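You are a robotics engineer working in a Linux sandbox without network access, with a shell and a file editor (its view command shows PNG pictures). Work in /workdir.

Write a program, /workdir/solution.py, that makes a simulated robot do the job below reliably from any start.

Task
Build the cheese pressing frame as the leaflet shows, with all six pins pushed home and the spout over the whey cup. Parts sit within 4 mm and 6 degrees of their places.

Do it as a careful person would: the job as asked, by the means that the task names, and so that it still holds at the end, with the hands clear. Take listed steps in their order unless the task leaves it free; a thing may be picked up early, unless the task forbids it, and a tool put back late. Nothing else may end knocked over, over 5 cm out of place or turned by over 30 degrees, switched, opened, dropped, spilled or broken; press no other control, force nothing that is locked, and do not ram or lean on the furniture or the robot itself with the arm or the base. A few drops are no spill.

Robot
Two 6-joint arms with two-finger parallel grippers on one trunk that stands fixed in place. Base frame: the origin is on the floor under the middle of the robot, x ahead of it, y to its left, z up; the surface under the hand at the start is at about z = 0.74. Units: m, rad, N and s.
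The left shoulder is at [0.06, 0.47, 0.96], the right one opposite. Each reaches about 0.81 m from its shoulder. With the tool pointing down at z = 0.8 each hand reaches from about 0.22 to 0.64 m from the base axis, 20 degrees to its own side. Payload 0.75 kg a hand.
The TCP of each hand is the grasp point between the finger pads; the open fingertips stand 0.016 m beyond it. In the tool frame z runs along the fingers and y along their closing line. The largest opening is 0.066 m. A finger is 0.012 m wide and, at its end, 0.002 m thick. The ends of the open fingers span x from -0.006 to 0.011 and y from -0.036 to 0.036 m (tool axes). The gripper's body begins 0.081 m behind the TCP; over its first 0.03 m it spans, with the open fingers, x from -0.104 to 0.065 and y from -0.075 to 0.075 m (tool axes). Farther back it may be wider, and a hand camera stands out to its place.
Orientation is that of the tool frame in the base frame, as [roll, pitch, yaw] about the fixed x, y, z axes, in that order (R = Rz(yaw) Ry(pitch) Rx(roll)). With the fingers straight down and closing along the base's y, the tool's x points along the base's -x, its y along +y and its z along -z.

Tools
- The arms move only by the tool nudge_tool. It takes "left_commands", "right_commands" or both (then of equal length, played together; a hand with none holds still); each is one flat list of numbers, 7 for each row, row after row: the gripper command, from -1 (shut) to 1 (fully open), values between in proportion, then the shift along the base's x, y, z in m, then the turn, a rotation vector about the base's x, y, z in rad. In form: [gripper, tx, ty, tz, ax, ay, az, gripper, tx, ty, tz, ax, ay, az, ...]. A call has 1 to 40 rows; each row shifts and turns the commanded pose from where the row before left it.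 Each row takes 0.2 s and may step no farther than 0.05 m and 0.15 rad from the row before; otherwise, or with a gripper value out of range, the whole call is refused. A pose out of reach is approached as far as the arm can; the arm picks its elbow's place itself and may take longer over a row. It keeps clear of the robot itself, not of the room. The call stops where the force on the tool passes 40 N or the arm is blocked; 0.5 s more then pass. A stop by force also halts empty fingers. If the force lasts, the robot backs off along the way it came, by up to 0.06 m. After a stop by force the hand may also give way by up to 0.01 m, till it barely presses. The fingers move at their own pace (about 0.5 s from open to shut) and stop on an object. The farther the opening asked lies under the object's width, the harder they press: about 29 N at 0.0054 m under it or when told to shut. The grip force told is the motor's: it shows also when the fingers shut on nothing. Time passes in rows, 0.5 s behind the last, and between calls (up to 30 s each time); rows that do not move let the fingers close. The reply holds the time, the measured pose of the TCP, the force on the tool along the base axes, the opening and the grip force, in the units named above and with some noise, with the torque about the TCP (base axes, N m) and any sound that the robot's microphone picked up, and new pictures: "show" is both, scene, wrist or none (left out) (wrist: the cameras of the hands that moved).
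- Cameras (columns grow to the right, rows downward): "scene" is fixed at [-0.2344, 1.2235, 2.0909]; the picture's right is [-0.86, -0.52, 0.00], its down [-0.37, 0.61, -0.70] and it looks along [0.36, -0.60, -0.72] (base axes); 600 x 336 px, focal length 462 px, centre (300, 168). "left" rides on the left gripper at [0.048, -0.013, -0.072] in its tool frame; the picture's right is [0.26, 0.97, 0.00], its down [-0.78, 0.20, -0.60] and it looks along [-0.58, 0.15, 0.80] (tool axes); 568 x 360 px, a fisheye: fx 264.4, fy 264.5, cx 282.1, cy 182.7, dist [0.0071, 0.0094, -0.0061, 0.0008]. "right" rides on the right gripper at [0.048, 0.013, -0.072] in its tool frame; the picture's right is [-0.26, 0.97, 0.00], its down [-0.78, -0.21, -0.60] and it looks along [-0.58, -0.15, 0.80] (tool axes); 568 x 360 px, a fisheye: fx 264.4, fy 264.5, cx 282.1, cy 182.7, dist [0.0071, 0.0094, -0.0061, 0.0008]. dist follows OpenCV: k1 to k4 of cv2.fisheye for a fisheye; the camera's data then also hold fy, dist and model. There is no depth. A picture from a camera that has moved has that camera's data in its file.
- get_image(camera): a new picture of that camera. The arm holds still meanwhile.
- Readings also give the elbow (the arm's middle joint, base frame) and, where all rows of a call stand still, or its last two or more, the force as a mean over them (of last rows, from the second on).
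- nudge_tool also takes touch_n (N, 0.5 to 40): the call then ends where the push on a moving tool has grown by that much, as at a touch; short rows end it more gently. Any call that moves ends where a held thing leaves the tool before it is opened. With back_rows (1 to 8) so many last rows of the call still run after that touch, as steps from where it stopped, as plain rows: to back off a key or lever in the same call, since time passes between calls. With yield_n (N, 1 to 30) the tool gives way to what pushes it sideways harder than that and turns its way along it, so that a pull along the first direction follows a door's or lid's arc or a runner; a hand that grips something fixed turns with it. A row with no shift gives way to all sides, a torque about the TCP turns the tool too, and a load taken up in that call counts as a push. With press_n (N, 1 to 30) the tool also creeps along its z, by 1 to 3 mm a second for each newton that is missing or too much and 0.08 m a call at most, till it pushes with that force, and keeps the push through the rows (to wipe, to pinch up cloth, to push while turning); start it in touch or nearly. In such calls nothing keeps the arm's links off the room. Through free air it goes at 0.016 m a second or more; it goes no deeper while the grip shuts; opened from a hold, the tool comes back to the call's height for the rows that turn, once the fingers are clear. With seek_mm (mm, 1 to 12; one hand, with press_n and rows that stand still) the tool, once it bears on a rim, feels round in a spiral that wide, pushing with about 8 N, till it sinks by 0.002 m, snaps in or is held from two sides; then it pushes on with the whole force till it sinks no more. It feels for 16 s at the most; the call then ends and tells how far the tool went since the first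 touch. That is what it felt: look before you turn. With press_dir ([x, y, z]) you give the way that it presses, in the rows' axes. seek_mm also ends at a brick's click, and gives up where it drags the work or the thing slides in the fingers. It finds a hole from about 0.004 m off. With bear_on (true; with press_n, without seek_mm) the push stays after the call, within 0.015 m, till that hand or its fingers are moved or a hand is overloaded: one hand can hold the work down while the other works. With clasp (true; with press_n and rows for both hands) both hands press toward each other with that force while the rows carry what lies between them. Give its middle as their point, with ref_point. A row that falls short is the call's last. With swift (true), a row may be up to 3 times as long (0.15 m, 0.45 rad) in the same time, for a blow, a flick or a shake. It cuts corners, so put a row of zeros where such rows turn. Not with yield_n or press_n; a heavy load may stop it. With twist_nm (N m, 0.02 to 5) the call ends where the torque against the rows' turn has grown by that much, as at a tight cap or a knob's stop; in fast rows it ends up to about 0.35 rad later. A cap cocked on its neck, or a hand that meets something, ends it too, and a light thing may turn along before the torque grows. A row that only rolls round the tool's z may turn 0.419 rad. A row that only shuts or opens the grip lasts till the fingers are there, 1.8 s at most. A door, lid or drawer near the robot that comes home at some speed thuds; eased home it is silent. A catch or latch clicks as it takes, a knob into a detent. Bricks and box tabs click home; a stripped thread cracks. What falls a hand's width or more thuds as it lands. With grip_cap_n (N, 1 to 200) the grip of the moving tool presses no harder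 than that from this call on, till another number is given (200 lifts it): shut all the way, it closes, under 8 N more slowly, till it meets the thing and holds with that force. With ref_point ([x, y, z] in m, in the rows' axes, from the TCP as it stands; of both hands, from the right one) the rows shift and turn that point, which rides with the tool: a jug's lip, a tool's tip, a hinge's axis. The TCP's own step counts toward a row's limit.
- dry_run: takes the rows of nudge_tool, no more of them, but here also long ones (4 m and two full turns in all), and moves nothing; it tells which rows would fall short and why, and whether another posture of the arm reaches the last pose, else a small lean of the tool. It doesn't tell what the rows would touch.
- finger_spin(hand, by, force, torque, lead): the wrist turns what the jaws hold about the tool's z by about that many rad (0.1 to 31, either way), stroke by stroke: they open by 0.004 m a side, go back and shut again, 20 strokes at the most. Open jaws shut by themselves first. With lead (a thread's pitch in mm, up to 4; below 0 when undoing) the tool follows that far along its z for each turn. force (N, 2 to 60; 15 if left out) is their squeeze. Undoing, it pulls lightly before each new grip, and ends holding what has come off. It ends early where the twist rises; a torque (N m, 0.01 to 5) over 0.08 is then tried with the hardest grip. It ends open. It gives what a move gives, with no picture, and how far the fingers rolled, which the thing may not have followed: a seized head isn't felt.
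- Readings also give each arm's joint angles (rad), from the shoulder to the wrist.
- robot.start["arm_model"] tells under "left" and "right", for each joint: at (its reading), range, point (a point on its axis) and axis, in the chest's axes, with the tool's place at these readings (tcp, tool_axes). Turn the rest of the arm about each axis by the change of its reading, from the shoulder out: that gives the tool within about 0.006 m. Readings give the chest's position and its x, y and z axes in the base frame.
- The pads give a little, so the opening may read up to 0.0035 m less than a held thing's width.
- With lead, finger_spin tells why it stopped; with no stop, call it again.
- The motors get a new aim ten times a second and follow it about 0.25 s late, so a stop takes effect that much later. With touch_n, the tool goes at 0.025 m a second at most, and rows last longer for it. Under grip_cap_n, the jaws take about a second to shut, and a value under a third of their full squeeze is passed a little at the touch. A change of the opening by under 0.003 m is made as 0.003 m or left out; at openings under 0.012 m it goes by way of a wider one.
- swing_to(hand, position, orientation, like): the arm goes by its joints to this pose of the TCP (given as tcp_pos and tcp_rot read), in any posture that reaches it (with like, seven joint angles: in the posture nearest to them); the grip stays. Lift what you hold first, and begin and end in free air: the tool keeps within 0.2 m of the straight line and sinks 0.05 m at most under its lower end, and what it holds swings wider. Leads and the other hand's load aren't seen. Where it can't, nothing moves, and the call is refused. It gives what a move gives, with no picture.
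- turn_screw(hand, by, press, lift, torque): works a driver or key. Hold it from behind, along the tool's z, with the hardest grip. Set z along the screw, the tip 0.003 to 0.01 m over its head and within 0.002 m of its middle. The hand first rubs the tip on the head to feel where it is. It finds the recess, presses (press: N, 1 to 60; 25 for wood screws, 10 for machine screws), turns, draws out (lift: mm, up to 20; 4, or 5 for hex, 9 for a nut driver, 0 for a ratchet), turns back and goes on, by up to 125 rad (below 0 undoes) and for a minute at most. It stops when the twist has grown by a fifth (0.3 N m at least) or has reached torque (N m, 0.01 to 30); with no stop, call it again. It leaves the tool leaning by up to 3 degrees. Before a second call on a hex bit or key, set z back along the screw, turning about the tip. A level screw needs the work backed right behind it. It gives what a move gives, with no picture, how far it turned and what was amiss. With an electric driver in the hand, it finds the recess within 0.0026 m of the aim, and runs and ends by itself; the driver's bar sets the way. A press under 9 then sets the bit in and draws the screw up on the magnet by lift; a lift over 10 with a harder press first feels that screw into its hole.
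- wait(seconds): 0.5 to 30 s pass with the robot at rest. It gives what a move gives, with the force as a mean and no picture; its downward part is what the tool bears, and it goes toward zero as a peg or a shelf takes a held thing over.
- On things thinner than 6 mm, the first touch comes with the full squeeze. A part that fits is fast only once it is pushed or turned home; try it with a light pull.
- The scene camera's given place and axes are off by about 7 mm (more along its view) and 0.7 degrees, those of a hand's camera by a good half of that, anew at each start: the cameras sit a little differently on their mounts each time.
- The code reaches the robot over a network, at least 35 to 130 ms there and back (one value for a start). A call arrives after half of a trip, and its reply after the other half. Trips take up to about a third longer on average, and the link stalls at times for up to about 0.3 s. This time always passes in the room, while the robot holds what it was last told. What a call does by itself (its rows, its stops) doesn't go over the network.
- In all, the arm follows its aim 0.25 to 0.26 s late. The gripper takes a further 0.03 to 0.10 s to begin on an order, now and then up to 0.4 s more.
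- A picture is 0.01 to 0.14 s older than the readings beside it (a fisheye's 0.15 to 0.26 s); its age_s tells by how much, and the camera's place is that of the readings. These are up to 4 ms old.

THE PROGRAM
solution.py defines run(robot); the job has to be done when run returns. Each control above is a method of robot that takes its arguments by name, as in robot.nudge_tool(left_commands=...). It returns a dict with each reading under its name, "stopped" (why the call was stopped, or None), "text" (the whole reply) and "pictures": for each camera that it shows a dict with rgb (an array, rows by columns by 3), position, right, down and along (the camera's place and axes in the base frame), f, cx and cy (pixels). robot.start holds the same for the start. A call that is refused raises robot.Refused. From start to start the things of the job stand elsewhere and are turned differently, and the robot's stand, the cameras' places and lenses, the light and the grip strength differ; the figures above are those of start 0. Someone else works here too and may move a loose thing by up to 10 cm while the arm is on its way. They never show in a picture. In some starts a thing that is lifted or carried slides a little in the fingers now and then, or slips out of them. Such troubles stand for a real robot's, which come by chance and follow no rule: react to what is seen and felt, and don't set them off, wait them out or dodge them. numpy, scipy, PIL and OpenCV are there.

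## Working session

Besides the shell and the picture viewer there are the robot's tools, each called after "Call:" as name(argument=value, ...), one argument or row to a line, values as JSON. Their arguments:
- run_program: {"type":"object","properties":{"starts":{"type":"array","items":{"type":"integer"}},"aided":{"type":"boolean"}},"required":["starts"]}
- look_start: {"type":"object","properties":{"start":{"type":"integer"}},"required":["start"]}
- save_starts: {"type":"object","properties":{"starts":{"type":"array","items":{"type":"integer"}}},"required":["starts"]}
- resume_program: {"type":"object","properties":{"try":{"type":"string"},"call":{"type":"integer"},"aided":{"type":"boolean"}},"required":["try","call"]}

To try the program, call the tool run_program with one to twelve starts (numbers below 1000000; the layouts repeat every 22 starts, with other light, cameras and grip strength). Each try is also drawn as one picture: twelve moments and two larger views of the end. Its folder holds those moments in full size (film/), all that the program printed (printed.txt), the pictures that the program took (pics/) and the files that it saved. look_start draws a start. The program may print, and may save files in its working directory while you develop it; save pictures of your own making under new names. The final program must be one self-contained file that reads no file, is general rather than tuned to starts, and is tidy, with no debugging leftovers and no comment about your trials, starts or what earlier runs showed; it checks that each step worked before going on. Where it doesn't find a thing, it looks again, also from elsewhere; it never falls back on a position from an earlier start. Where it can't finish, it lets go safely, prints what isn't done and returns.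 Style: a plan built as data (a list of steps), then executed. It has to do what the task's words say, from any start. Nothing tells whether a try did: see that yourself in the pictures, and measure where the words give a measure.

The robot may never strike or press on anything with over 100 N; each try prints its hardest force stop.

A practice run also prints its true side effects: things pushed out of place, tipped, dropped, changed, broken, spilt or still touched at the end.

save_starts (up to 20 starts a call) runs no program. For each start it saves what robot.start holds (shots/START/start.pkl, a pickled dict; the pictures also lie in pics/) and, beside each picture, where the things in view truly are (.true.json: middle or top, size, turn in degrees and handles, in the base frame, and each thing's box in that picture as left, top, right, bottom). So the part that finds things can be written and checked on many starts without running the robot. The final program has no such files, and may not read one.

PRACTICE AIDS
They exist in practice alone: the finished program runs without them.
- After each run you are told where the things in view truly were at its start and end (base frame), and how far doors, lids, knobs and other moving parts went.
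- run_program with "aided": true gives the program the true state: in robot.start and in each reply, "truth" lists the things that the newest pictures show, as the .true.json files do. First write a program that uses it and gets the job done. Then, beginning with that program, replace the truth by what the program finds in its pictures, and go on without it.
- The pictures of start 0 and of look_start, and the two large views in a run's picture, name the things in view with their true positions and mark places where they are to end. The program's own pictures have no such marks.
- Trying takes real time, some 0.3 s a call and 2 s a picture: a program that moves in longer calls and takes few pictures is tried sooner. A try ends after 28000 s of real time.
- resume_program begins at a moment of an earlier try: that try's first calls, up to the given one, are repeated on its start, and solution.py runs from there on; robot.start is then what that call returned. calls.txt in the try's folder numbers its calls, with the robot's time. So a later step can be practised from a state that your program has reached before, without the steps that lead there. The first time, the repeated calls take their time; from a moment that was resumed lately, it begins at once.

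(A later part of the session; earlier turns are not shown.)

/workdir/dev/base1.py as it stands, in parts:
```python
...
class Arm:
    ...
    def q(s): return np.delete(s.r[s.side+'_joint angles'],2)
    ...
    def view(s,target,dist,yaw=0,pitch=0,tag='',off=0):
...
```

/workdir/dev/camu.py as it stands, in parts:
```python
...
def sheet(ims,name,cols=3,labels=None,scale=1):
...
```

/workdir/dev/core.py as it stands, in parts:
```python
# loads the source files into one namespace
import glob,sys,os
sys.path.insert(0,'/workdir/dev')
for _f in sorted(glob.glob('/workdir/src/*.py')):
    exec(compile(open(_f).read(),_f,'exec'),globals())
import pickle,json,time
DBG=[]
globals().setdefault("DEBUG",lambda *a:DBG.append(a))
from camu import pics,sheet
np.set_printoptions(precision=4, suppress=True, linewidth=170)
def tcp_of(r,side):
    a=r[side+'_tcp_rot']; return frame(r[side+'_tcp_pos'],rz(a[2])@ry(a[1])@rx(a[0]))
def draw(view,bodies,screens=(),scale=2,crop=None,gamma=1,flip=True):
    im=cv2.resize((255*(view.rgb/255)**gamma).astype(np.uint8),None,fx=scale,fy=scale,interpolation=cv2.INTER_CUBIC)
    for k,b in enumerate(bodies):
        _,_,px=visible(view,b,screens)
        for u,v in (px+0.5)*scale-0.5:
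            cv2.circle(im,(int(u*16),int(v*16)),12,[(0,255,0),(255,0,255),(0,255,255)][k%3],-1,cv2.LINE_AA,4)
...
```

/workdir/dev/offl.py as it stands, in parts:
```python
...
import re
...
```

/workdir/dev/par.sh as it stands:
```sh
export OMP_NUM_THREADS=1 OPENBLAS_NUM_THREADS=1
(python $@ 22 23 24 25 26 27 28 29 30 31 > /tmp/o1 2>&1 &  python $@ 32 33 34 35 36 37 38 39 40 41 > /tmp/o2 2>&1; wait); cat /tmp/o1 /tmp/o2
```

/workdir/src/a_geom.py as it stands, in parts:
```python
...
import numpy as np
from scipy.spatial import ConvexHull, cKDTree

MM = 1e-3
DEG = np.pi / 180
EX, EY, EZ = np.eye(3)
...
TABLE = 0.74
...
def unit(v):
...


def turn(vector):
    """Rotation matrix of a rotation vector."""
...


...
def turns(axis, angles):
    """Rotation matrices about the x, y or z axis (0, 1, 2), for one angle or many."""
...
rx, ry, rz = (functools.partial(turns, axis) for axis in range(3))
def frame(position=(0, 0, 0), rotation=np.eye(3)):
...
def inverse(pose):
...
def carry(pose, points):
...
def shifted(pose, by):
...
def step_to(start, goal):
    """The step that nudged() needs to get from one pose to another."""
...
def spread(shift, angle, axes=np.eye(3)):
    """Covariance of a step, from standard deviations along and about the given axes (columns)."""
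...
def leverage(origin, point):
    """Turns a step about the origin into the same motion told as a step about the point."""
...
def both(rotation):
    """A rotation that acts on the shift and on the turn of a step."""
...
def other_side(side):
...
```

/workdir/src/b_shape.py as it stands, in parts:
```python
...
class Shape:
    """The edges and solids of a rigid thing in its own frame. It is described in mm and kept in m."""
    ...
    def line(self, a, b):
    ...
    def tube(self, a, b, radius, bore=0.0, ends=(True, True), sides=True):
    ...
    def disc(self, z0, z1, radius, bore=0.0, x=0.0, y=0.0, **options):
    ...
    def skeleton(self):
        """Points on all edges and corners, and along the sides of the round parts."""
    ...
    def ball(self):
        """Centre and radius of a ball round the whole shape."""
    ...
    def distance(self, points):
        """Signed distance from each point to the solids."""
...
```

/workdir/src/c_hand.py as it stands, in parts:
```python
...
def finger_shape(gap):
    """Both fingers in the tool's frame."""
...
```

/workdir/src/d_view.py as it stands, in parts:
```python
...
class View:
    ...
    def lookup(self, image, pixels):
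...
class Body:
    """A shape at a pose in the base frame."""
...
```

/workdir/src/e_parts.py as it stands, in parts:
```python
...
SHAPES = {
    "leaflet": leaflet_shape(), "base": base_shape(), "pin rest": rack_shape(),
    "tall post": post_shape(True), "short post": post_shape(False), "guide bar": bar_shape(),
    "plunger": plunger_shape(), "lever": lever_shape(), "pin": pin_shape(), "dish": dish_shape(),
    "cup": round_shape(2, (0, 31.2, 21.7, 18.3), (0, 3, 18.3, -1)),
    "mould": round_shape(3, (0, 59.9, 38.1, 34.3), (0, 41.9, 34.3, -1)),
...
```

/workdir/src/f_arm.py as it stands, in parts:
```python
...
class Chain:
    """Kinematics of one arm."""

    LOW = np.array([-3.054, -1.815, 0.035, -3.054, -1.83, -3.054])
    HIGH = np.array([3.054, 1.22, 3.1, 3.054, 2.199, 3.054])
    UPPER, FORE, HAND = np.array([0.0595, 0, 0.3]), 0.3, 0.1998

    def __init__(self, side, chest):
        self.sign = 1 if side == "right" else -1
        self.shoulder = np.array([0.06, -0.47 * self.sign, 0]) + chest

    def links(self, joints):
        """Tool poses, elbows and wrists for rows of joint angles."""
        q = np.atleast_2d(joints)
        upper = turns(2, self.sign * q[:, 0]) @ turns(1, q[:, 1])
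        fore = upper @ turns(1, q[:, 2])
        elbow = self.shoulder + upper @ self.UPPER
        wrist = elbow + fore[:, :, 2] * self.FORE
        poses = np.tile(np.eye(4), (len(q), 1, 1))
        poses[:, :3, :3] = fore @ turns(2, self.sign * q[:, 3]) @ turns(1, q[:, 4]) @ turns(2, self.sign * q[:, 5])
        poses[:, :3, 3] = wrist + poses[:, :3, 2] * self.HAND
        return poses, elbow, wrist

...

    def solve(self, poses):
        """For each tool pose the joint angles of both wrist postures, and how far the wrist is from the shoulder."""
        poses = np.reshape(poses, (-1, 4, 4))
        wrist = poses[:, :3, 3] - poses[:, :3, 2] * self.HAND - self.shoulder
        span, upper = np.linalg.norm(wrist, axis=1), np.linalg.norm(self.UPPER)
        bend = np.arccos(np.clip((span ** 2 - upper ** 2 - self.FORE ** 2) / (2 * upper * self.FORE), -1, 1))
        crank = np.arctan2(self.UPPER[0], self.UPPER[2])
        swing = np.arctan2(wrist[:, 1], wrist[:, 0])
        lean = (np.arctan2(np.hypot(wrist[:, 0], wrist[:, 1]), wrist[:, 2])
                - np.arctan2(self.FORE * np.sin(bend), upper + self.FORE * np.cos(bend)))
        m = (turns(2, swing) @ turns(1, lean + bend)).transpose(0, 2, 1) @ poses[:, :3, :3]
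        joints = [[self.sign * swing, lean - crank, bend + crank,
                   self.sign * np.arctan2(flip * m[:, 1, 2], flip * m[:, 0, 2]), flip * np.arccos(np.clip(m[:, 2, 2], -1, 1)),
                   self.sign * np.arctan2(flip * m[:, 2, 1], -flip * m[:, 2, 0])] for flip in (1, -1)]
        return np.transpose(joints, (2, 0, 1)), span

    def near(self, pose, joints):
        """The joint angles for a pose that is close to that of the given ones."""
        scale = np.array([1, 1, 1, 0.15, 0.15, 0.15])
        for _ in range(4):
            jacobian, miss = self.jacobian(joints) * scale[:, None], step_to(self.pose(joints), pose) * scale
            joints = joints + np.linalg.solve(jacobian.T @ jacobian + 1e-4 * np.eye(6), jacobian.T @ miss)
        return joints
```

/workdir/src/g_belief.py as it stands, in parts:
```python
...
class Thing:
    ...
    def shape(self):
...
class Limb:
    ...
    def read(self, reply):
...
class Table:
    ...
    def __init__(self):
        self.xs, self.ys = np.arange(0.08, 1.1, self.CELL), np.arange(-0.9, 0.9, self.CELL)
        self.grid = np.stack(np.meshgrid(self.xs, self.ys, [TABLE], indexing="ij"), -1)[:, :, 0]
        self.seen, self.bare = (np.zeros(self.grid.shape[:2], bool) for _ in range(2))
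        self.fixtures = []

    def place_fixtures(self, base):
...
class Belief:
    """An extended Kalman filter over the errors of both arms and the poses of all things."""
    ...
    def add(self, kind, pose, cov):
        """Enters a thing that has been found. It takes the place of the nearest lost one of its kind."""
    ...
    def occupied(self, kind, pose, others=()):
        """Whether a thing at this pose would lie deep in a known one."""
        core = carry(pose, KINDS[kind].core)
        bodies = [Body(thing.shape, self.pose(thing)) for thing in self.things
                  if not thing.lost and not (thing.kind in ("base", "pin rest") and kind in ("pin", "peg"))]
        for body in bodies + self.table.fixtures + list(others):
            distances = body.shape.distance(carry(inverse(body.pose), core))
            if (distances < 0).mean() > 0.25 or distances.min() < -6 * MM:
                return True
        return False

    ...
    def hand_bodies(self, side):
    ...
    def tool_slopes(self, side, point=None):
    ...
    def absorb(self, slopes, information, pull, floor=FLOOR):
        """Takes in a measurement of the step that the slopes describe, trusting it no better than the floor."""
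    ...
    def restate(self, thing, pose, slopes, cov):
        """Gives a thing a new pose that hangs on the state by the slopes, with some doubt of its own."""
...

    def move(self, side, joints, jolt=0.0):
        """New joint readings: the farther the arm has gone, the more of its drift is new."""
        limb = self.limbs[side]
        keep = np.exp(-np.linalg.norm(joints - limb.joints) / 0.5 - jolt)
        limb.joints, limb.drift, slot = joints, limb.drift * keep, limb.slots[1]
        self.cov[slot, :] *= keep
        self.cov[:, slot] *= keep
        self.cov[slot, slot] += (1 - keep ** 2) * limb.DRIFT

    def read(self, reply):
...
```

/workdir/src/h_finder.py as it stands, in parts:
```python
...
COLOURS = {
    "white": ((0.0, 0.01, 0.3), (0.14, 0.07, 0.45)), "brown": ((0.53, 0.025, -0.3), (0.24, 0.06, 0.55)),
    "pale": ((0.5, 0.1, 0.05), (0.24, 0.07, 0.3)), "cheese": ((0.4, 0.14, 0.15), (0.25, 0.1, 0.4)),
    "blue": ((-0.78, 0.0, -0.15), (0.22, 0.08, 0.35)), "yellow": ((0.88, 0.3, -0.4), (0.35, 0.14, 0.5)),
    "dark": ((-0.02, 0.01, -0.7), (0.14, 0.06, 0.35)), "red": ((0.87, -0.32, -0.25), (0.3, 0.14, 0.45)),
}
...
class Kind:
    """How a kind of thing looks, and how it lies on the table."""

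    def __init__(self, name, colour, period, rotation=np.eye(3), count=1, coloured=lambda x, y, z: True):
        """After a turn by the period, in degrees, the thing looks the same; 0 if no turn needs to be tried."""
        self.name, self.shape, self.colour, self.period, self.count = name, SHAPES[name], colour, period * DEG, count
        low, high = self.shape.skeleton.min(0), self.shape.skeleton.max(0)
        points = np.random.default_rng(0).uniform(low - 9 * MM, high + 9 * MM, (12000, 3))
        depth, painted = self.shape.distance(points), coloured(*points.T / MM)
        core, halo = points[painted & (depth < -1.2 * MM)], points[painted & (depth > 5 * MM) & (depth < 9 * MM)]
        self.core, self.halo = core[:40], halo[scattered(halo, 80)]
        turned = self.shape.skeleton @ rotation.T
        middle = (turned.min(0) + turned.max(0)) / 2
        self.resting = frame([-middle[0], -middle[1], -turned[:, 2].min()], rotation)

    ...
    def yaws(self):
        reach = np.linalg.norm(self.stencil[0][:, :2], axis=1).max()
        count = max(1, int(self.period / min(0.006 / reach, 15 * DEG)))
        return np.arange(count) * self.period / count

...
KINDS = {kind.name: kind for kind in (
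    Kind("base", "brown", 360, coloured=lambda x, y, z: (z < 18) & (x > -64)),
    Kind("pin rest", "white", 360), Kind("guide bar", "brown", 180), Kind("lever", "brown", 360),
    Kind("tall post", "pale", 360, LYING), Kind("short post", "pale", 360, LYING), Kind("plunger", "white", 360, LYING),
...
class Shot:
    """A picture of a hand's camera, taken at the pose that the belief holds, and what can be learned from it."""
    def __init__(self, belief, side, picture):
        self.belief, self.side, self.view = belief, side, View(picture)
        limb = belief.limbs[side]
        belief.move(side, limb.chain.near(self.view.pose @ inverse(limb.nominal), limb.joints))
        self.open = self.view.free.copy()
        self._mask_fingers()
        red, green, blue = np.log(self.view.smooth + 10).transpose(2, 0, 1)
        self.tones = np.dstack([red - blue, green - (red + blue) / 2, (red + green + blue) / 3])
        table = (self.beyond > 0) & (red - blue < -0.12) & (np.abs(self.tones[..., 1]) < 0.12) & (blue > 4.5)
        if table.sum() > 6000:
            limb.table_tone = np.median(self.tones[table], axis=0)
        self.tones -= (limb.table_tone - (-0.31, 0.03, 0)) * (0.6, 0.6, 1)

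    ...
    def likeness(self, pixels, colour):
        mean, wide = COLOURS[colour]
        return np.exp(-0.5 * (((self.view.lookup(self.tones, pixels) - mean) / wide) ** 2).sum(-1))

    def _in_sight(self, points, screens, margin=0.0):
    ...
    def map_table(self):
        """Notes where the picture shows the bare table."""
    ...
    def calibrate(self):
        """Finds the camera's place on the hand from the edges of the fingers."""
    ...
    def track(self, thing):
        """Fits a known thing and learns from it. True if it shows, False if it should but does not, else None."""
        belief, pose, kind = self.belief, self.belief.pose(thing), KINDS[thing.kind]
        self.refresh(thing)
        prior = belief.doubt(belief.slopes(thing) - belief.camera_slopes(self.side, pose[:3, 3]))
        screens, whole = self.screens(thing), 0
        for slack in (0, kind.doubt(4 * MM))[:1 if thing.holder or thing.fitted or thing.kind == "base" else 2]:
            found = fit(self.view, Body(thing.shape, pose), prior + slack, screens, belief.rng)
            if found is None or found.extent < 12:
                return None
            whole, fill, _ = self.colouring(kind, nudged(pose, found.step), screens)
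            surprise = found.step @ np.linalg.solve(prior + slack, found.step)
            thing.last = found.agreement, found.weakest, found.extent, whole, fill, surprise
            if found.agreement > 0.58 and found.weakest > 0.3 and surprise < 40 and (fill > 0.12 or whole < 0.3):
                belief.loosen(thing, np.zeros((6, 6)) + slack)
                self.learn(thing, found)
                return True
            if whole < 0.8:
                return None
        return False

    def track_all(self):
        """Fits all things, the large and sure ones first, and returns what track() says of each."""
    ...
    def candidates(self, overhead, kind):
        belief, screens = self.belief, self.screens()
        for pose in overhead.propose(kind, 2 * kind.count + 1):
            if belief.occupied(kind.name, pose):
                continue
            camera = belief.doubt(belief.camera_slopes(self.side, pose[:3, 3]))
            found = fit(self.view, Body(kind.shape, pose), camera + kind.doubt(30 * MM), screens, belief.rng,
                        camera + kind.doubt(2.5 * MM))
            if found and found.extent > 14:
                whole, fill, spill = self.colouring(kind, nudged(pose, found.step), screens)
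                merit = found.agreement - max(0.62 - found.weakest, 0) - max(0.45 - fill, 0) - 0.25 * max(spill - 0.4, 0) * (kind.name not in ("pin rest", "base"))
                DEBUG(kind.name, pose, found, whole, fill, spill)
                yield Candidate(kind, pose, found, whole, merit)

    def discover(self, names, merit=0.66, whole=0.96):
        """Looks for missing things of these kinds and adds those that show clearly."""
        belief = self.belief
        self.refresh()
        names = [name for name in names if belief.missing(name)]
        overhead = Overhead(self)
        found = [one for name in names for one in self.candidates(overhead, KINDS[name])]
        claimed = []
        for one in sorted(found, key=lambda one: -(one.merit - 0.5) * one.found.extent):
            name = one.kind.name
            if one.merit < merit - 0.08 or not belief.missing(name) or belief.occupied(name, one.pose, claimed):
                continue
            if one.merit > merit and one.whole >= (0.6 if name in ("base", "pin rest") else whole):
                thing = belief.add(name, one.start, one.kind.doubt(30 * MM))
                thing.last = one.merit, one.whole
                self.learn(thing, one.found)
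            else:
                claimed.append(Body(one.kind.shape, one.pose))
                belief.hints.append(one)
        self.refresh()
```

View /workdir/v/a.png

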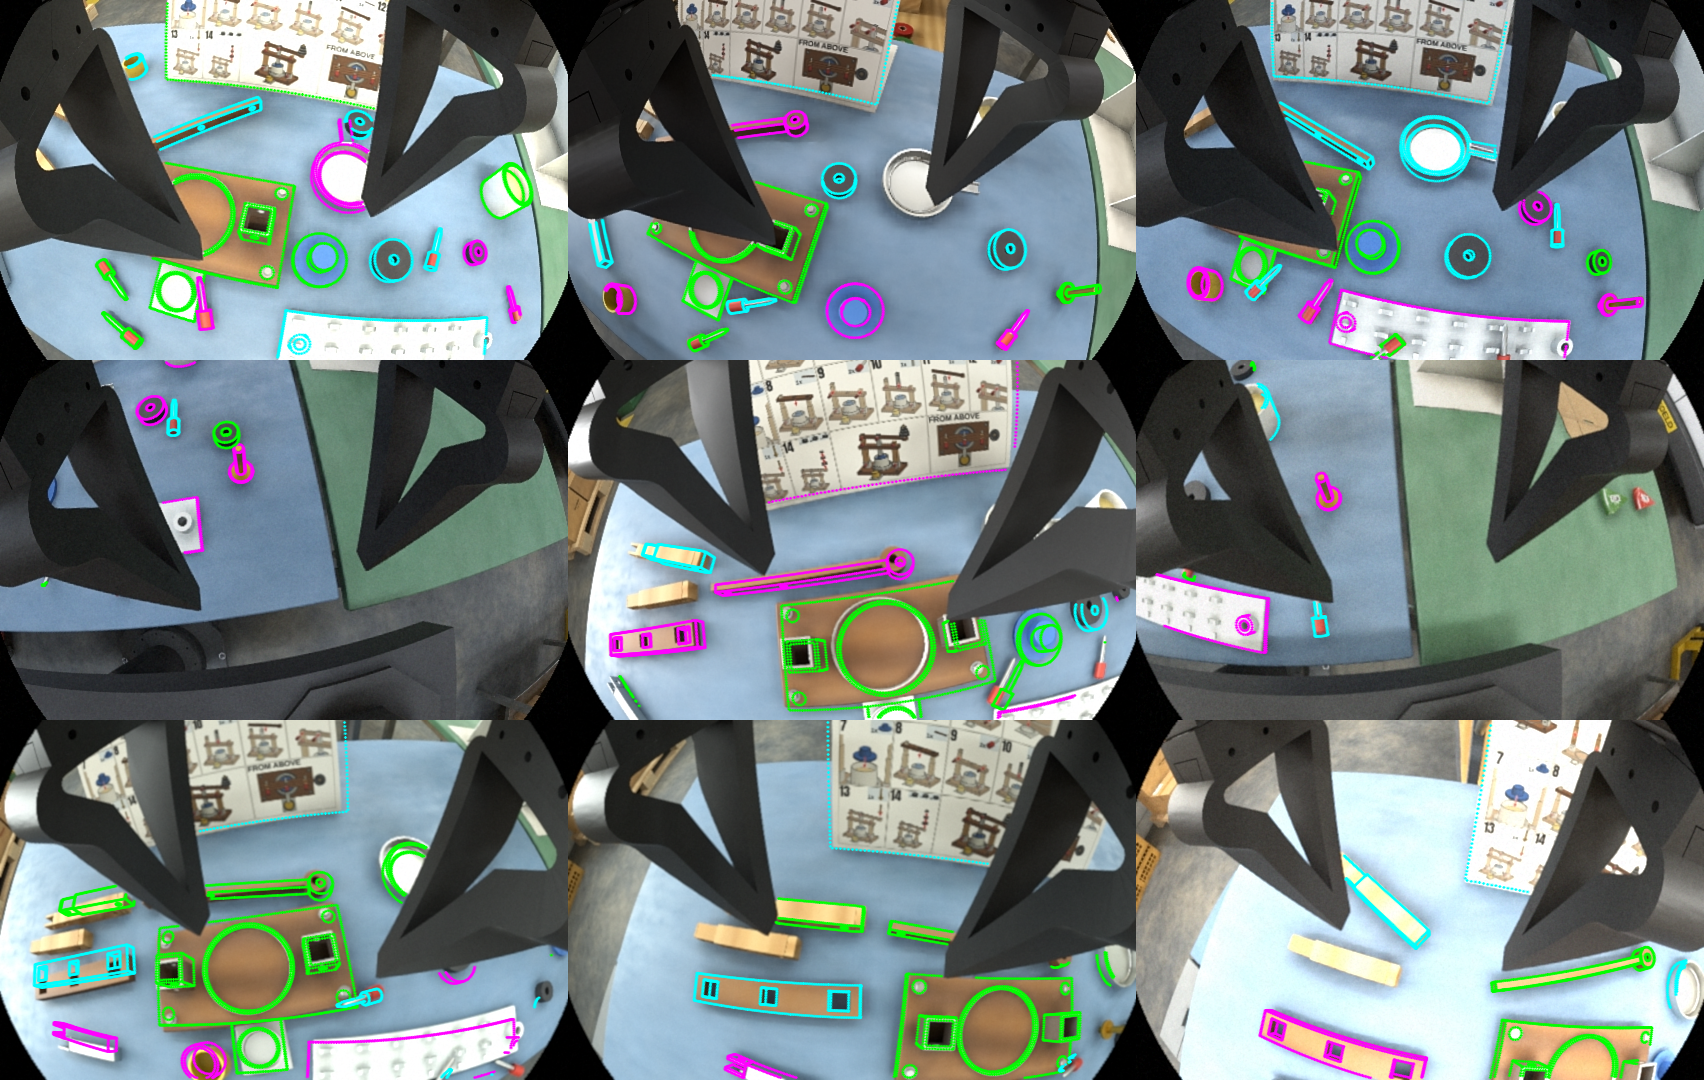

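```bash
cd /workdir; python - <<'E'
p='/workdir/src/h_finder.py'; s=open(p).read()
s=s.replace('''    def __init__(self, name, colour, period, rotation=np.eye(3), count=1, coloured=lambda x, y, z: True):
        """After a turn by the period, in degrees, the thing looks the same; 0 if no turn needs to be tried."""
        self.name, self.shape, self.colour, self.period, self.count = name, SHAPES[name], colour, period * DEG, count
''','''    def __init__(self, name, colour, sweep, rotation=np.eye(3), count=1, coloured=lambda x, y, z: True):
        """The sweep is the range of turns on the table, in degrees, that a search has to try."""
        self.name, self.shape, self.colour, self.sweep, self.count = name, SHAPES[name], colour, sweep * DEG, count
''')
s=s.replace('''int(self.period / min(0.006 / reach, 15 * DEG)))
        return np.arange(count) * self.period / count''','''int(self.sweep / min(0.006 / reach, 12 * DEG)))
        return (np.arange(count) / count - 0.5) * self.sweep''')
s=s.replace('Kind("base", "brown", 360','Kind("base", "brown", 120').replace('Kind("pin rest", "white", 360)','Kind("pin rest", "white", 180)')
s=s.replace('''        if table.sum() > 6000:
            limb.table_tone = np.median(self.tones[table], axis=0)
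''','''        self.clipped = self.view.smooth.max(2) > 247
        if table.sum() > 6000:
            limb.table_tone[2] = np.median(self.tones[table, 2])
        if (table & ~self.clipped).sum() > 6000:
            limb.table_tone[:2] = np.median(self.tones[table & ~self.clipped, :2], axis=0)
''')
s=s.replace('''        mean, wide = COLOURS[colour]
        return np.exp(-0.5 * (((self.view.lookup(self.tones, pixels) - mean) / wide) ** 2).sum(-1))
''','''        """How well pixels match a colour. Overexposed ones may be paler."""
        (mean, wide), tones = np.array(COLOURS[colour]), self.view.lookup(self.tones, pixels)
        plain, pale = ((((tones - mean * fade) / wide) ** 2).sum(-1) for fade in (1, np.array([0.5, 0.7, 1])))
        return np.exp(-0.5 * np.where(self.view.lookup(self.clipped, pixels), np.minimum(plain, pale), plain))

    def well_placed(self, thing_pose, shape):
        """Whether the camera is near enough to a thing, and high enough over it, to judge what it is."""
        ray = self.view.pose[:3, 3] - carry(thing_pose, shape.ball[0])
        return np.linalg.norm(ray) < 0.46 and unit(ray)[2] > 0.72
''')
s=s.replace('''            if one.merit > merit and one.whole >= (0.6 if name in ("base", "pin rest") else whole):''','''            plain = one.whole >= whole and self.well_placed(one.pose, one.kind.shape)
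            if one.merit > merit and (one.whole > 0.6 if name in FIXED else plain):''')
s=s.replace('''(kind.name not in ("pin rest", "base"))''','(kind.name not in FIXED)').replace('or thing.kind == "base" else 2','or thing.kind == "base" else 2')
s=s.replace('''                merit = found.agreement - max(0.62 - found.weakest, 0)''','''                merit = found.agreement - 1.5 * max(0.62 - found.weakest, 0)''')
open(p,'w').write(s)
p='/workdir/src/e_parts.py'; s=open(p).read()
s+='FIXED = ("base", "pin rest")\n'
open(p,'w').write(s)
p='/workdir/src/g_belief.py'; s=open(p).read()
s=s.replace('thing.kind in ("base", "pin rest") and','thing.kind in FIXED and')
s=s.replace('''        self.fixtures = []
''','''        self.fixtures = [Body(SHAPES["leaflet"], frame([0.58, 0, TABLE]))]
''')
s=s.replace('''    def move(self, side, joints, jolt''','''    def attach(self, thing, side, grip):
        """The jaws have shut on a thing: they centre it and line it up with their pads."""
        tool = self.limbs[side].tool()
        slopes = both(tool[:3, :3].T) @ (self.slopes(thing) - self.tool_slopes(side, thing.pose[:3, 3]))
        pose, nominal = inverse(tool) @ thing.pose, inverse(grip.tool)
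        back = leverage(grip.pad, pose[:3, 3])
        shaken = spread(np.array([0.5, 3, 0.5]) * MM, np.array([12 if grip.skewed else 4, 1.2, 4]) * DEG)
        self.restate(thing, pose, slopes, back @ shaken @ back.T)
        thing.holder, thing.fitted = side, False
        slopes = np.zeros((6, len(self.cov)))
        slopes[:, thing.slot] = np.linalg.inv(back)
        firm = (0 if grip.skewed else 1) / (1.2 * DEG) ** 2
        information = np.diag([0, 1 / (0.5 * MM) ** 2, 0, firm, 0, firm])
        self.absorb(slopes, information, information @ slopes[:, thing.slot] @ step_to(pose, nominal))

    def detach(self, thing, cov):
        pose, slopes = self.pose(thing), self.slopes(thing)
        thing.holder = None
        self.restate(thing, pose, slopes, cov)

    def held(self, side):
        return next((thing for thing in self.things if thing.holder == side), None)

    def move(self, side, joints, jolt''')
open(p,'w').write(s)
p='/workdir/src/f_arm.py'; s=open(p).read()
i=s.index('    def solve('); j=s.index('    def near(')
s=s[:i]+'''    def solve(self, poses):
        """Joint angles for tool poses, with the elbow up and the wrist bent forward. Out of reach, the arm is straight."""
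        poses = np.reshape(poses, (-1, 4, 4))
        wrist = poses[:, :3, 3] - poses[:, :3, 2] * self.HAND - self.shoulder
        span, upper = np.linalg.norm(wrist, axis=1), np.linalg.norm(self.UPPER)
        bend = np.arccos(np.clip((span ** 2 - upper ** 2 - self.FORE ** 2) / (2 * upper * self.FORE), -1, 1))
        swing = np.arctan2(wrist[:, 1], wrist[:, 0])
        lean = (np.arctan2(np.hypot(wrist[:, 0], wrist[:, 1]), wrist[:, 2])
                - np.arctan2(self.FORE * np.sin(bend), upper + self.FORE * np.cos(bend)))
        m = (rz(swing) @ ry(lean + bend)).transpose(0, 2, 1) @ poses[:, :3, :3]
        return np.column_stack([self.sign * swing, lean - self.CRANK, bend + self.CRANK,
                                self.sign * np.arctan2(m[:, 1, 2], m[:, 0, 2]), np.arccos(np.clip(m[:, 2, 2], -1, 1)),
                                self.sign * np.arctan2(m[:, 2, 1], -m[:, 2, 0])])

    def strain(self, joints):
        """A cost that grows toward the joints' limits, a straight elbow and a straight wrist; infinite beyond them."""
        room = np.minimum(joints - self.LOW, self.HIGH - joints)
        return np.where((room > 0).all(-1), (np.clip(1 - room / self.EASE, 0, 1) ** 2).sum(-1), np.inf)

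'''+s[j:]
s=s.replace('''    LOW = np.array([-3.054, -1.815, 0.035, -3.054, -1.83, -3.054])
    HIGH = np.array([3.054, 1.22, 3.1, 3.054, 2.199, 3.054])
    UPPER, FORE, HAND = np.array([0.0595, 0, 0.3]), 0.3, 0.1998
''','''    LOW = np.array([-1.9, -1.2, 0.48, -2.9, 0.22, -2.93])
    HIGH = np.array([1.9, 1.17, 2.85, 2.9, 2.12, 2.93])
    EASE = np.array([0.3, 0.12, 0.45, 0.4, 0.45, 0.25])
    UPPER, FORE, HAND = np.array([0.0595, 0, 0.3]), 0.3, 0.1998
    CRANK = np.arctan2(UPPER[0], UPPER[2])
''')
s=s.replace("turns(2, self.sign * q[:, 0]) @ turns(1, q[:, 1])","rz(self.sign * q[:, 0]) @ ry(q[:, 1])").replace("turns(1, q[:, 2])","ry(q[:, 2])").replace("turns(2, self.sign * q[:, 3]) @ turns(1, q[:, 4]) @ turns(2, self.sign * q[:, 5])","rz(self.sign * q[:, 3]) @ ry(q[:, 4]) @ rz(self.sign * q[:, 5])")
open(p,'w').write(s)
E
cat > src/i_grips.py <<'E'


# ---------------------------------------------------------------- grips

@dataclass(eq=False)
class Grip:
    """A way to hold a part. A skewed grip is only good for setting the part down elsewhere."""
    tool: np.ndarray        # the tool's pose in the part's frame
    pad: np.ndarray         # where the pads touch, in the tool's frame
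    width: float
    cost: float
    skewed: bool = False


def grips_at(point, closing, down, width, below, tilts, cost=0.0, skew=0):
    """Grips on a point (mm) with the fingertips reaching so far below it, for tilts about the closing line.

    The tilts are given with their costs; a positive one leans the fingers toward closing x down.
    Each comes twice: with the camera on the leading side and on the trailing side.
    """
    closing, down = np.array(closing, float), np.array(down, float)
    skewing = turn(np.cross(closing, down) * skew * DEG)
    for (tilt, extra), sign in itertools.product(tilts.items(), (1, -1)):
        z = skewing @ turn(closing * tilt * DEG) @ down
        y = skewing @ closing * sign
        sunk = below - (width / 2 + 8) * abs(np.sin(skew * DEG))
        pad = np.array([3.2, 0, 16 - (sunk - 5 * abs(np.sin(tilt * DEG))) / np.cos(tilt * DEG)]) * MM
        rotation = np.column_stack([np.cross(y, z), y, z])
        yield Grip(frame(np.array(point) * MM - rotation @ pad, rotation), pad, width * MM, cost + extra, skew != 0)


def either_way(tilts):
    return {sign * tilt: cost for tilt, cost in tilts.items() for sign in (1, -1)}


LEANS = {0: 0.0, 12: 0.0, 22: 0.05, 30: 0.15, 37: 0.35, 43: 0.7}


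def stick_grips(heights, width):
    """For the posts and the plunger, which lie on their side and are fitted upright."""
    below, tilts = width / 2 - 2.5, either_way({0: 0.5, 12: 0.3, 22: 0.05, 30: 0.0, 37: 0.2, 43: 0.6})
    for height, cost in heights.items():
        yield from grips_at((0, 0, height), EX, EY, width, below, tilts, cost)
    for skew in (-22, -14, 14, 22):
        yield from grips_at((0, 0, min(heights)), EX, EY, width, below, either_way({0: 0, 20: 0}), abs(skew) / 15, skew)


def beam_grips(places, width, height):
    below = height / 2 - 2.2
    for y, cost in places.items():
        yield from grips_at((0, y, height / 2), EX, -EZ, width, below, either_way(LEANS), cost)
        for skew in (-16, -9, 9, 16):
            yield from grips_at((0, y, height / 2), EX, -EZ, width, below, either_way({0: 0, 22: 0}), cost + abs(skew) / 10, skew)


def wall_grips(angles, radius, z, below):
    for angle in angles * DEG:
        outward = np.array([np.cos(angle), np.sin(angle), 0])
        yield from grips_at(radius * outward + z * EZ, outward, -EZ, 3.7, below, either_way(LEANS))


def round_grips(z, width, below):
    return grips_at((0, 0, z), EX, -EZ, width, below, LEANS)


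def pin_grips():
    tilts = either_way({0: 0.5, 12: 0.4, 22: 0.15, 30: 0.0, 37: 0.2})
    yield from grips_at((-13, 0, 0), EY, -EZ, 15.8, 5.8, tilts)
    yield from grips_at((-13, 0, 0), EY, -EZ, 15.8, 3.8, tilts, 0.6)


def spins(axis, count):
    return np.array([frame(rotation=rotation) for rotation in turns(axis, np.arange(count) * 2 * np.pi / count)])


# For each part its grips, and the turns that leave it the same.
GRIPS = {kind: (list(grips), symmetries) for kind, (grips, symmetries) in {
    "tall post": (stick_grips({85: 0.0, 102: 0.1}, 25.8), spins(2, 2)),
    "short post": (stick_grips({75: 0.0, 98: 0.2}, 25.8), spins(2, 2)),
    "plunger": (stick_grips({70: 0.3, 84: 0.0, 108: 0.2}, 19.0), spins(2, 2)),
    "guide bar": (beam_grips({0: 0.0, 22: 0.1, -22: 0.1, 45: 0.4, -45: 0.4}, 37.8, 17.6), spins(2, 2)),
    "lever": (beam_grips({-45: 0.1, -26: 0.0, 30: 0.4, 48: 0.6, -75: 0.4, -105: 0.9}, 10.8, 20.6), spins(2, 1)),
    "dish": (wall_grips(np.arange(-150, 151, 15), 48.2, 14.5, 5), spins(2, 1)),
    "mould": (wall_grips(np.zeros(1), 36.2, 52.5, 7.5), spins(2, 24)),
    "cup": (round_grips(20, 43.4, 10), spins(2, 24)),
    "follower": (round_grips(20, 31.4, 9.5), spins(2, 24)),
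    "peg": (round_grips(48, 10.4, 12), spins(2, 24)),
    "large weight": (round_grips(8, 54, 5.7), spins(2, 24)),
    "middling weight": (round_grips(8, 44, 5.7), spins(2, 24)),
    "small weight": (round_grips(8, 34, 5.7), spins(2, 24)),
    "pin": (pin_grips(), spins(0, 36)),
}.items()}
MAX_GAP = 66 * MM
E
cat > src/j_scene.py <<'E'


# ---------------------------------------------------------------- collisions and routes

def skin(shape, spacing):
    """Points about the spacing apart on the surface of a shape, its corners among them."""
    low, high = shape.skeleton.min(0), shape.skeleton.max(0)
    points = np.random.default_rng(0).uniform(low - 2 * MM, high + 2 * MM, (20000, 3))
    for _ in range(2):
        depth = shape.distance(points)
        slope = np.column_stack([shape.distance(points + 1e-5 * axis) - depth for axis in np.eye(3)])
        points = points - unit(slope) * depth[:, None]
    points = np.vstack([shape.skeleton, points[np.abs(shape.distance(points)) < 0.3 * MM]])
    chosen, apart = [], np.full(len(points), np.inf)
    while apart.max() > 0.75 * spacing:
        chosen.append(np.argmax(apart))
        apart = np.minimum(apart, np.linalg.norm(points - points[chosen[-1]], axis=1))
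    return points[chosen]


@functools.cache
def part_skin(kind):
    return skin(SHAPES[kind], 12 * MM)


@functools.cache
def hand_skin():
    """Points on the hand with its fingers shut, the way each one moves as they open, and the room each one needs."""
    tips = [(x, sign * y, 16) for x in (-1.6, 3.2, 8.1) for y in (0.01, 2.5) for sign in (1, -1)]
    fine, coarse, palm = skin(finger_shape(0.001), 6 * MM), skin(finger_shape(0.001), 13 * MM), skin(PALM, 22 * MM)
    fingers = np.vstack([fine[fine[:, 2] > -0.012], coarse[coarse[:, 2] <= -0.012]])
    fingers[:, 1] -= 0.5 * MM * np.sign(fingers[:, 1])
    fingers = np.vstack([np.array(tips) * MM, fingers])
    points = np.vstack([fingers, palm])
    opening = np.concatenate([np.sign(fingers[:, 1]) / 2, np.zeros(len(palm))])[:, None] * EY
    return points, opening, np.interp(-points[:, 2], [-0.012, 0.04, 0.08, 0.2], np.array([0.8, 3, 6, 12]) * MM)


def arm_bodies(belief, side):
    """One arm and its hand, as obstacles."""
    limb = belief.limbs[side]
    _, elbow, wrist = limb.chain.links(limb.joints + limb.offsets)
    links = Shape(20)
    links.tube(limb.chain.shoulder / MM, elbow[0] / MM, 60)
    links.tube(elbow[0] / MM, wrist[0] / MM, 48)
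    return [Body(links, np.eye(4))] + belief.hand_bodies(side)


class Scene:
    """The obstacles for one arm, as the belief has them now."""

    FAR = 30 * MM

    def __init__(self, belief, side, without=(), alone=False):
        self.belief, self.side, self.limb = belief, side, belief.limbs[side]
        self.things = {thing: Body(thing.shape, belief.pose(thing)) for thing in belief.things
                       if not thing.lost and thing.holder != side and thing not in without}
        pillar = Shape(20)
        pillar.disc(-220, 40, 95)
        self.fixtures = belief.table.fixtures + [Body(pillar, frame(self.limb.chain.shoulder))]
        self.other = [] if alone else arm_bodies(belief, other_side(side))

    def distances(self, points, bodies):
        """For rows of points the distance of each to the nearest body, if that is near."""
        flat = points.reshape(-1, 3)
        best, low, high = np.full(len(flat), 1.0), flat.min(0), flat.max(0)
        for body in bodies:
            centre, radius = carry(body.pose, body.shape.ball[0]), body.shape.ball[1] + 2.5 * self.FAR
            if (centre + radius < low).any() or (centre - radius > high).any():
                continue
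            corners = carry(body.pose, body.shape.skeleton)
            start, end = corners.min(0) - 2.5 * self.FAR, corners.max(0) + 2.5 * self.FAR
            near = np.flatnonzero((flat[:, 2] < end[2]) & (flat[:, 1] > start[1]) & (flat[:, 1] < end[1])
                                  & (flat[:, 0] > start[0]) & (flat[:, 0] < end[0]))
            if len(near):
                best[near] = np.minimum(best[near], body.shape.distance(carry(inverse(body.pose), flat[near])))
        return best.reshape(points.shape[:-1])

    def room(self, joints, gap, load=None, mates=(), extra=()):
        """The room to spare, up to FAR, at true joint angles: from the table, and from everything else.

        The load is a kind of part and its pose in the tool's frame (one for all, or one for each row).
        It may touch its mates; the hand may not.
        """
        tools, elbows, wrists = self.limb.chain.links(joints)
        points, opening, needs = hand_skin()
        hand = points + opening * np.reshape(gap, (-1, 1, 1))
        hand = hand @ tools[:, :3, :3].transpose(0, 2, 1) + tools[:, None, :3, 3]
        fore = wrists[:, None] + np.linspace(0, 1, 8)[:, None] * (elbows - wrists)[:, None]
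        bodies = list(self.things.values()) + list(extra)
        points, needs = np.concatenate([hand, fore], 1), np.concatenate([needs, np.full(8, 55 * MM)])
        table = (points[..., 2] - TABLE - needs).min(1)
        rest = (self.distances(points, bodies + self.fixtures) - needs).min(1)
        if self.other:
            rest = np.minimum(rest, (self.distances(points[:, ::-2], self.other) - needs[::-2]).min(1) - 15 * MM)
        if load:
            poses = tools @ load[1]
            points = part_skin(load[0]) @ poses[:, :3, :3].transpose(0, 2, 1) + poses[:, None, :3, 3]
            bodies = [body for thing, body in self.things.items() if thing not in mates]
            rest = np.minimum(rest, self.distances(points, bodies + self.fixtures + self.other).min(1))
            if not mates:
                table = np.minimum(table, points[..., 2].min(1) - TABLE)
        return np.minimum(table, self.FAR), np.minimum(rest, self.FAR)

    def route(self, goal, gap):
        """Waypoints (true joint angles) of a free way from where the arm is to the goal, or None."""
        chain, rng, held = self.limb.chain, self.belief.rng, self.belief.held(self.side)
        load = held and (held.kind, held.pose)
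        ends = np.array([self.limb.joints + self.limb.offsets, goal])
        tools = chain.links(ends)[0]
        end_room = np.minimum(*self.room(ends, gap, load))
        upright = held and held.kind in ("cup", "dish", "mould")

        def free(joints):
            poses = chain.links(joints)[0]
            away = np.min([np.linalg.norm(poses[:, :3, 3] - tool[:3, 3], axis=1) + 0.1 * np.abs(joints - end).max(1)
                           + 4 * (room - 2 * MM) for tool, end, room in zip(tools, ends, end_room)], axis=0)
            good = np.minimum(*self.room(joints, gap, load)) >= np.minimum(away / 4, 22 * MM)
            return good & ((poses @ held.pose)[:, 2, 2] > 0.85) if upright else good

        nodes, blocked, checked = ends, set(), set()
        for batch in range(5):
            count = 12 * batch
            share = rng.uniform(0, 1, (count, 1))
            drawn = ends[0] * share + ends[1] * (1 - share) + rng.normal(0, 0.08 * batch, (count, 6)) * (1, 1, 1, 0.7, 0.7, 1)
            drawn[:, 1] -= rng.uniform(0.1, 0.6, count)
            if batch == 1:
                raised = [shifted(tool, up * EZ + back * unit((chain.shoulder - tool[:3, 3]) * (1, 1, 0)))
                          for tool in tools for up in (0.04, 0.09, 0.16, 0.25) for back in (0, 0.08)]
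                drawn = np.vstack([drawn, chain.solve(np.array(raised))])
            drawn = drawn[np.isfinite(chain.strain(drawn))]
            nodes = np.vstack([nodes, drawn[free(drawn)]]) if len(drawn) else nodes
            lengths = np.linalg.norm((nodes[:, None] - nodes) * (0.5, 0.5, 0.4, 0.15, 0.2, 0.12), axis=2)
            for _ in range(40):
                costs = lengths + 0.03
                for i, j in blocked:
                    costs[i, j] = costs[j, i] = 0
                previous = dijkstra(costs, indices=1, return_predecessors=True)[1]
                if previous[0] < 0:
                    break
                path = [0]
                while path[-1] != 1:
                    path.append(previous[path[-1]])
                for i, j in zip(path, path[1:]):
                    if (i, j) not in checked and not free(np.linspace(nodes[i], nodes[j], int(lengths[i, j] / 0.014) + 2)).all():
                        blocked.add((i, j))
                        break
                    checked.add((i, j))
                else:
                    return nodes[path]
        return None
E
sed -i 's/^from scipy.spatial import/from scipy.sparse.csgraph import dijkstra\nfrom scipy.spatial import/' src/a_geom.py
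cat > dev/t.py <<'E'
from core import *
t=time.time(); p,o,n=hand_skin(); print(len(p),time.time()-t,[len(part_skin(k)) for k in GRIPS],time.time()-t,[len(g[0]) for g in GRIPS.values()])
c=Chain('left',np.array([0,0,.96])); q=np.array([[.9,.3,1.3,.4,1.5,-2]]); print(c.solve(c.links(q)[0]))
E
python dev/t.py; bash dev/par.sh dev/surv.py | cut -c1-250 | grep -v "missing {} wrong \[\] bad \[\]"
```

```text
405 0.6485047340393066 [142, 120, 68, 189, 137, 147, 179, 46, 76, 25, 59, 39, 27, 14] 1.706047773361206 [68, 68, 90, 230, 276, 462, 22, 12, 12, 12, 12, 12, 12, 36]
[[ 0.9  0.3  1.3  0.4  1.5 -2. ]]
22 missing {'lever': (1, [(0.91, 0.72), (0.92, 0.48), (0.9, 1.0)]), 'tall post': (1, [(0.84, 0.92)])} wrong [] bad [] 16
23 missing {'dish': (1, [(0.82, 0.58), (0.72, 0.58), (0.74, 1.0)]), 'mould': (1, [(0.85, 1.0), (0.88, 0.69)])} wrong [] bad [] 15
24 missing {'tall post': (1, [(0.83, 1.0), (0.84, 0.91)])} wrong [] bad [] 16
25 missing {'pin': (1, [(0.87, 0.83), (0.86, 0.65), (0.74, 0.65)])} wrong [] bad [] 16
26 missing {'lever': (1, [(0.94, 0.75)]), 'middling weight': (1, [(0.88, 0.88), (0.93, 0.92), (0.92, 0.95), (0.87, 1.0)])} wrong [('pin', 20), ('pin', 21), ('tall post', 21), ('dish', 28)] bad [(0, 'base', [0.28, 0.15, 482.6, 1.0, 0.46, 6.74]), (0, '
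28 missing {'tall post': (1, []), 'short post': (1, [(0.91, 0.92)])} wrong [] bad [] 15
29 missing {'tall post': (1, [(0.79, 0.9), (0.79, 0.72), (0.81, 0.62)]), 'mould': (1, [(0.85, 0.72), (0.9, 0.68)])} wrong [] bad [] 13
30 missing {'lever': (1, [(0.9, 0.71), (0.9, 0.99), (0.92, 0.72)]), 'tall post': (1, [(0.84, 0.9), (0.74, 0.8)])} wrong [] bad [] 15
31 missing {'tall post': (1, [(0.84, 0.8), (0.83, 0.91)]), 'mould': (1, [(0.8, 0.85), (0.82, 0.83), (0.85, 1.0)])} wrong [] bad [] 15
32 missing {'tall post': (1, [(0.87, 0.96), (0.84, 1.0)]), 'short post': (1, [(0.88, 0.93), (0.65, 0.57)]), 'dish': (1, [(0.76, 0.55), (0.76, 1.0), (0.89, 0.8)])} wrong [] bad [] 17
34 missing {'tall post': (1, [(0.88, 0.88)]), 'pin': (1, [(0.76, 0.4), (0.93, 0.88)])} wrong [] bad [] 15
35 missing {} wrong [] bad [(1, 'pin', [0.42, 0.35, 32.35, 1.0, 0.02, 7.5])] 17
36 missing {'tall post': (1, [(0.82, 0.93), (0.72, 0.82)])} wrong [] bad [] 17
37 missing {'mould': (1, [(0.93, 0.71), (0.88, 0.73)])} wrong [] bad [] 15
38 missing {'guide bar': (1, [(0.91, 0.73), (0.89, 1.0)])} wrong [] bad [] 16
39 missing {'lever': (1, [(0.93, 0.74), (0.89, 1.0), (0.9, 0.8)])} wrong [] bad [] 14
40 missing {'tall post': (1, [(0.86, 1.0)])} wrong [] bad [] 15
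```

```bash
cd /workdir
printf 'runs/\nv/\nshots/\npics/\nstart0/\n*.pkl\n__pycache__/\n' > .gitignore; git add -A >/dev/null 2>&1; git -c user.name=me -c user.email=me@x commit -qm "belief, finder, grips, scene"; grep "^26" /tmp/o1 | cut -c1-900
cat > dev/t.py <<'E'
from surv import *
O=(2,1,3,0,4,5,6,7,8,9,10,11); ims=[]
n=26; st,P,T=load(n); b=Belief(st)
for i in O[:6]:
    e=P[i]; b.read(e['r']); s=Shot(b,e['side'],e['pic'])
    if i<4: s.calibrate()
    r=s.track_all(); s.discover(['base'],0.5); s.map_table(); s.discover(KINDS)
    print(i,[(t.kind,np.round(t.last,2).tolist()) for t in b.things[:2]],b.limbs[s.side].offsets)
    B=[Body(t.shape,t.pose) for t in b.things]; ims.append(draw(s.view,B,B,scale=1))
sheet(ims,'v/a.png',3)
E
python dev/t.py
```

```text
26 missing {'lever': (1, [(0.94, 0.75)]), 'middling weight': (1, [(0.88, 0.88), (0.93, 0.92), (0.92, 0.95), (0.87, 1.0)])} wrong [('pin', 20), ('pin', 21), ('tall post', 21), ('dish', 28)] bad [(0, 'base', [0.28, 0.15, 482.6, 1.0, 0.46, 6.74]), (0, 'follower', [0.39, 0.39, 56.87, 1.0, 0.09, 0.03]), (0, 'pin', [0.6, 0.57, 20.72, 1.0, 0.04, 9.7]), (0, 'pin', [0.39, 0.12, 21.12, 1.0, 0.0, 14.28]), (0, 'large weight', [0.14, 0.1, 41.27, 1.0, 0.07, 3.53])] 19
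2 [('guide bar', [0.93, 1.0]), ('short post', [0.95, 1.0])] [-0.0067  0.0075  0.007   0.0436 -0.0003 -0.1127]
1 [('guide bar', [0.93, 1.0]), ('short post', [0.95, 1.0])] [ 0.0095  0.0034 -0.0029 -0.0143  0.0012  0.0202]
3 [('guide bar', [0.93, 1.0]), ('short post', [0.95, 1.0])] [ 0.0166  0.0047 -0.0031 -0.0134 -0.0012  0.0326]
0 [('guide bar', [0.91, 0.87, 146.57, 0.74, 0.75, 9.73]), ('short post', [0.17, 0.06, 24.31, 0.22, 0.25, 0.05])] [ 0.0125  0.0003  0.01    0.049  -0.0009 -0.0704]
4 [('guide bar', [0.91, 0.89, 187.26, 0.4, 0.91, 16.53]), ('short post', [0.65, 0.3, 165.13, 1.0, 0.89, 35.13])] [ 0.0166  0.0024  0.005   0.0502 -0.0142 -0.0542]
5 [('guide bar', [0.91, 0.89, 187.26, 0.4, 0.91, 16.53]), ('short post', [0.65, 0.3, 165.13, 1.0, 0.89, 35.13])] [ 0.0093 -0.0024  0.0081 -0.02   -0.0033  0.0182]bash: git: command not found
```

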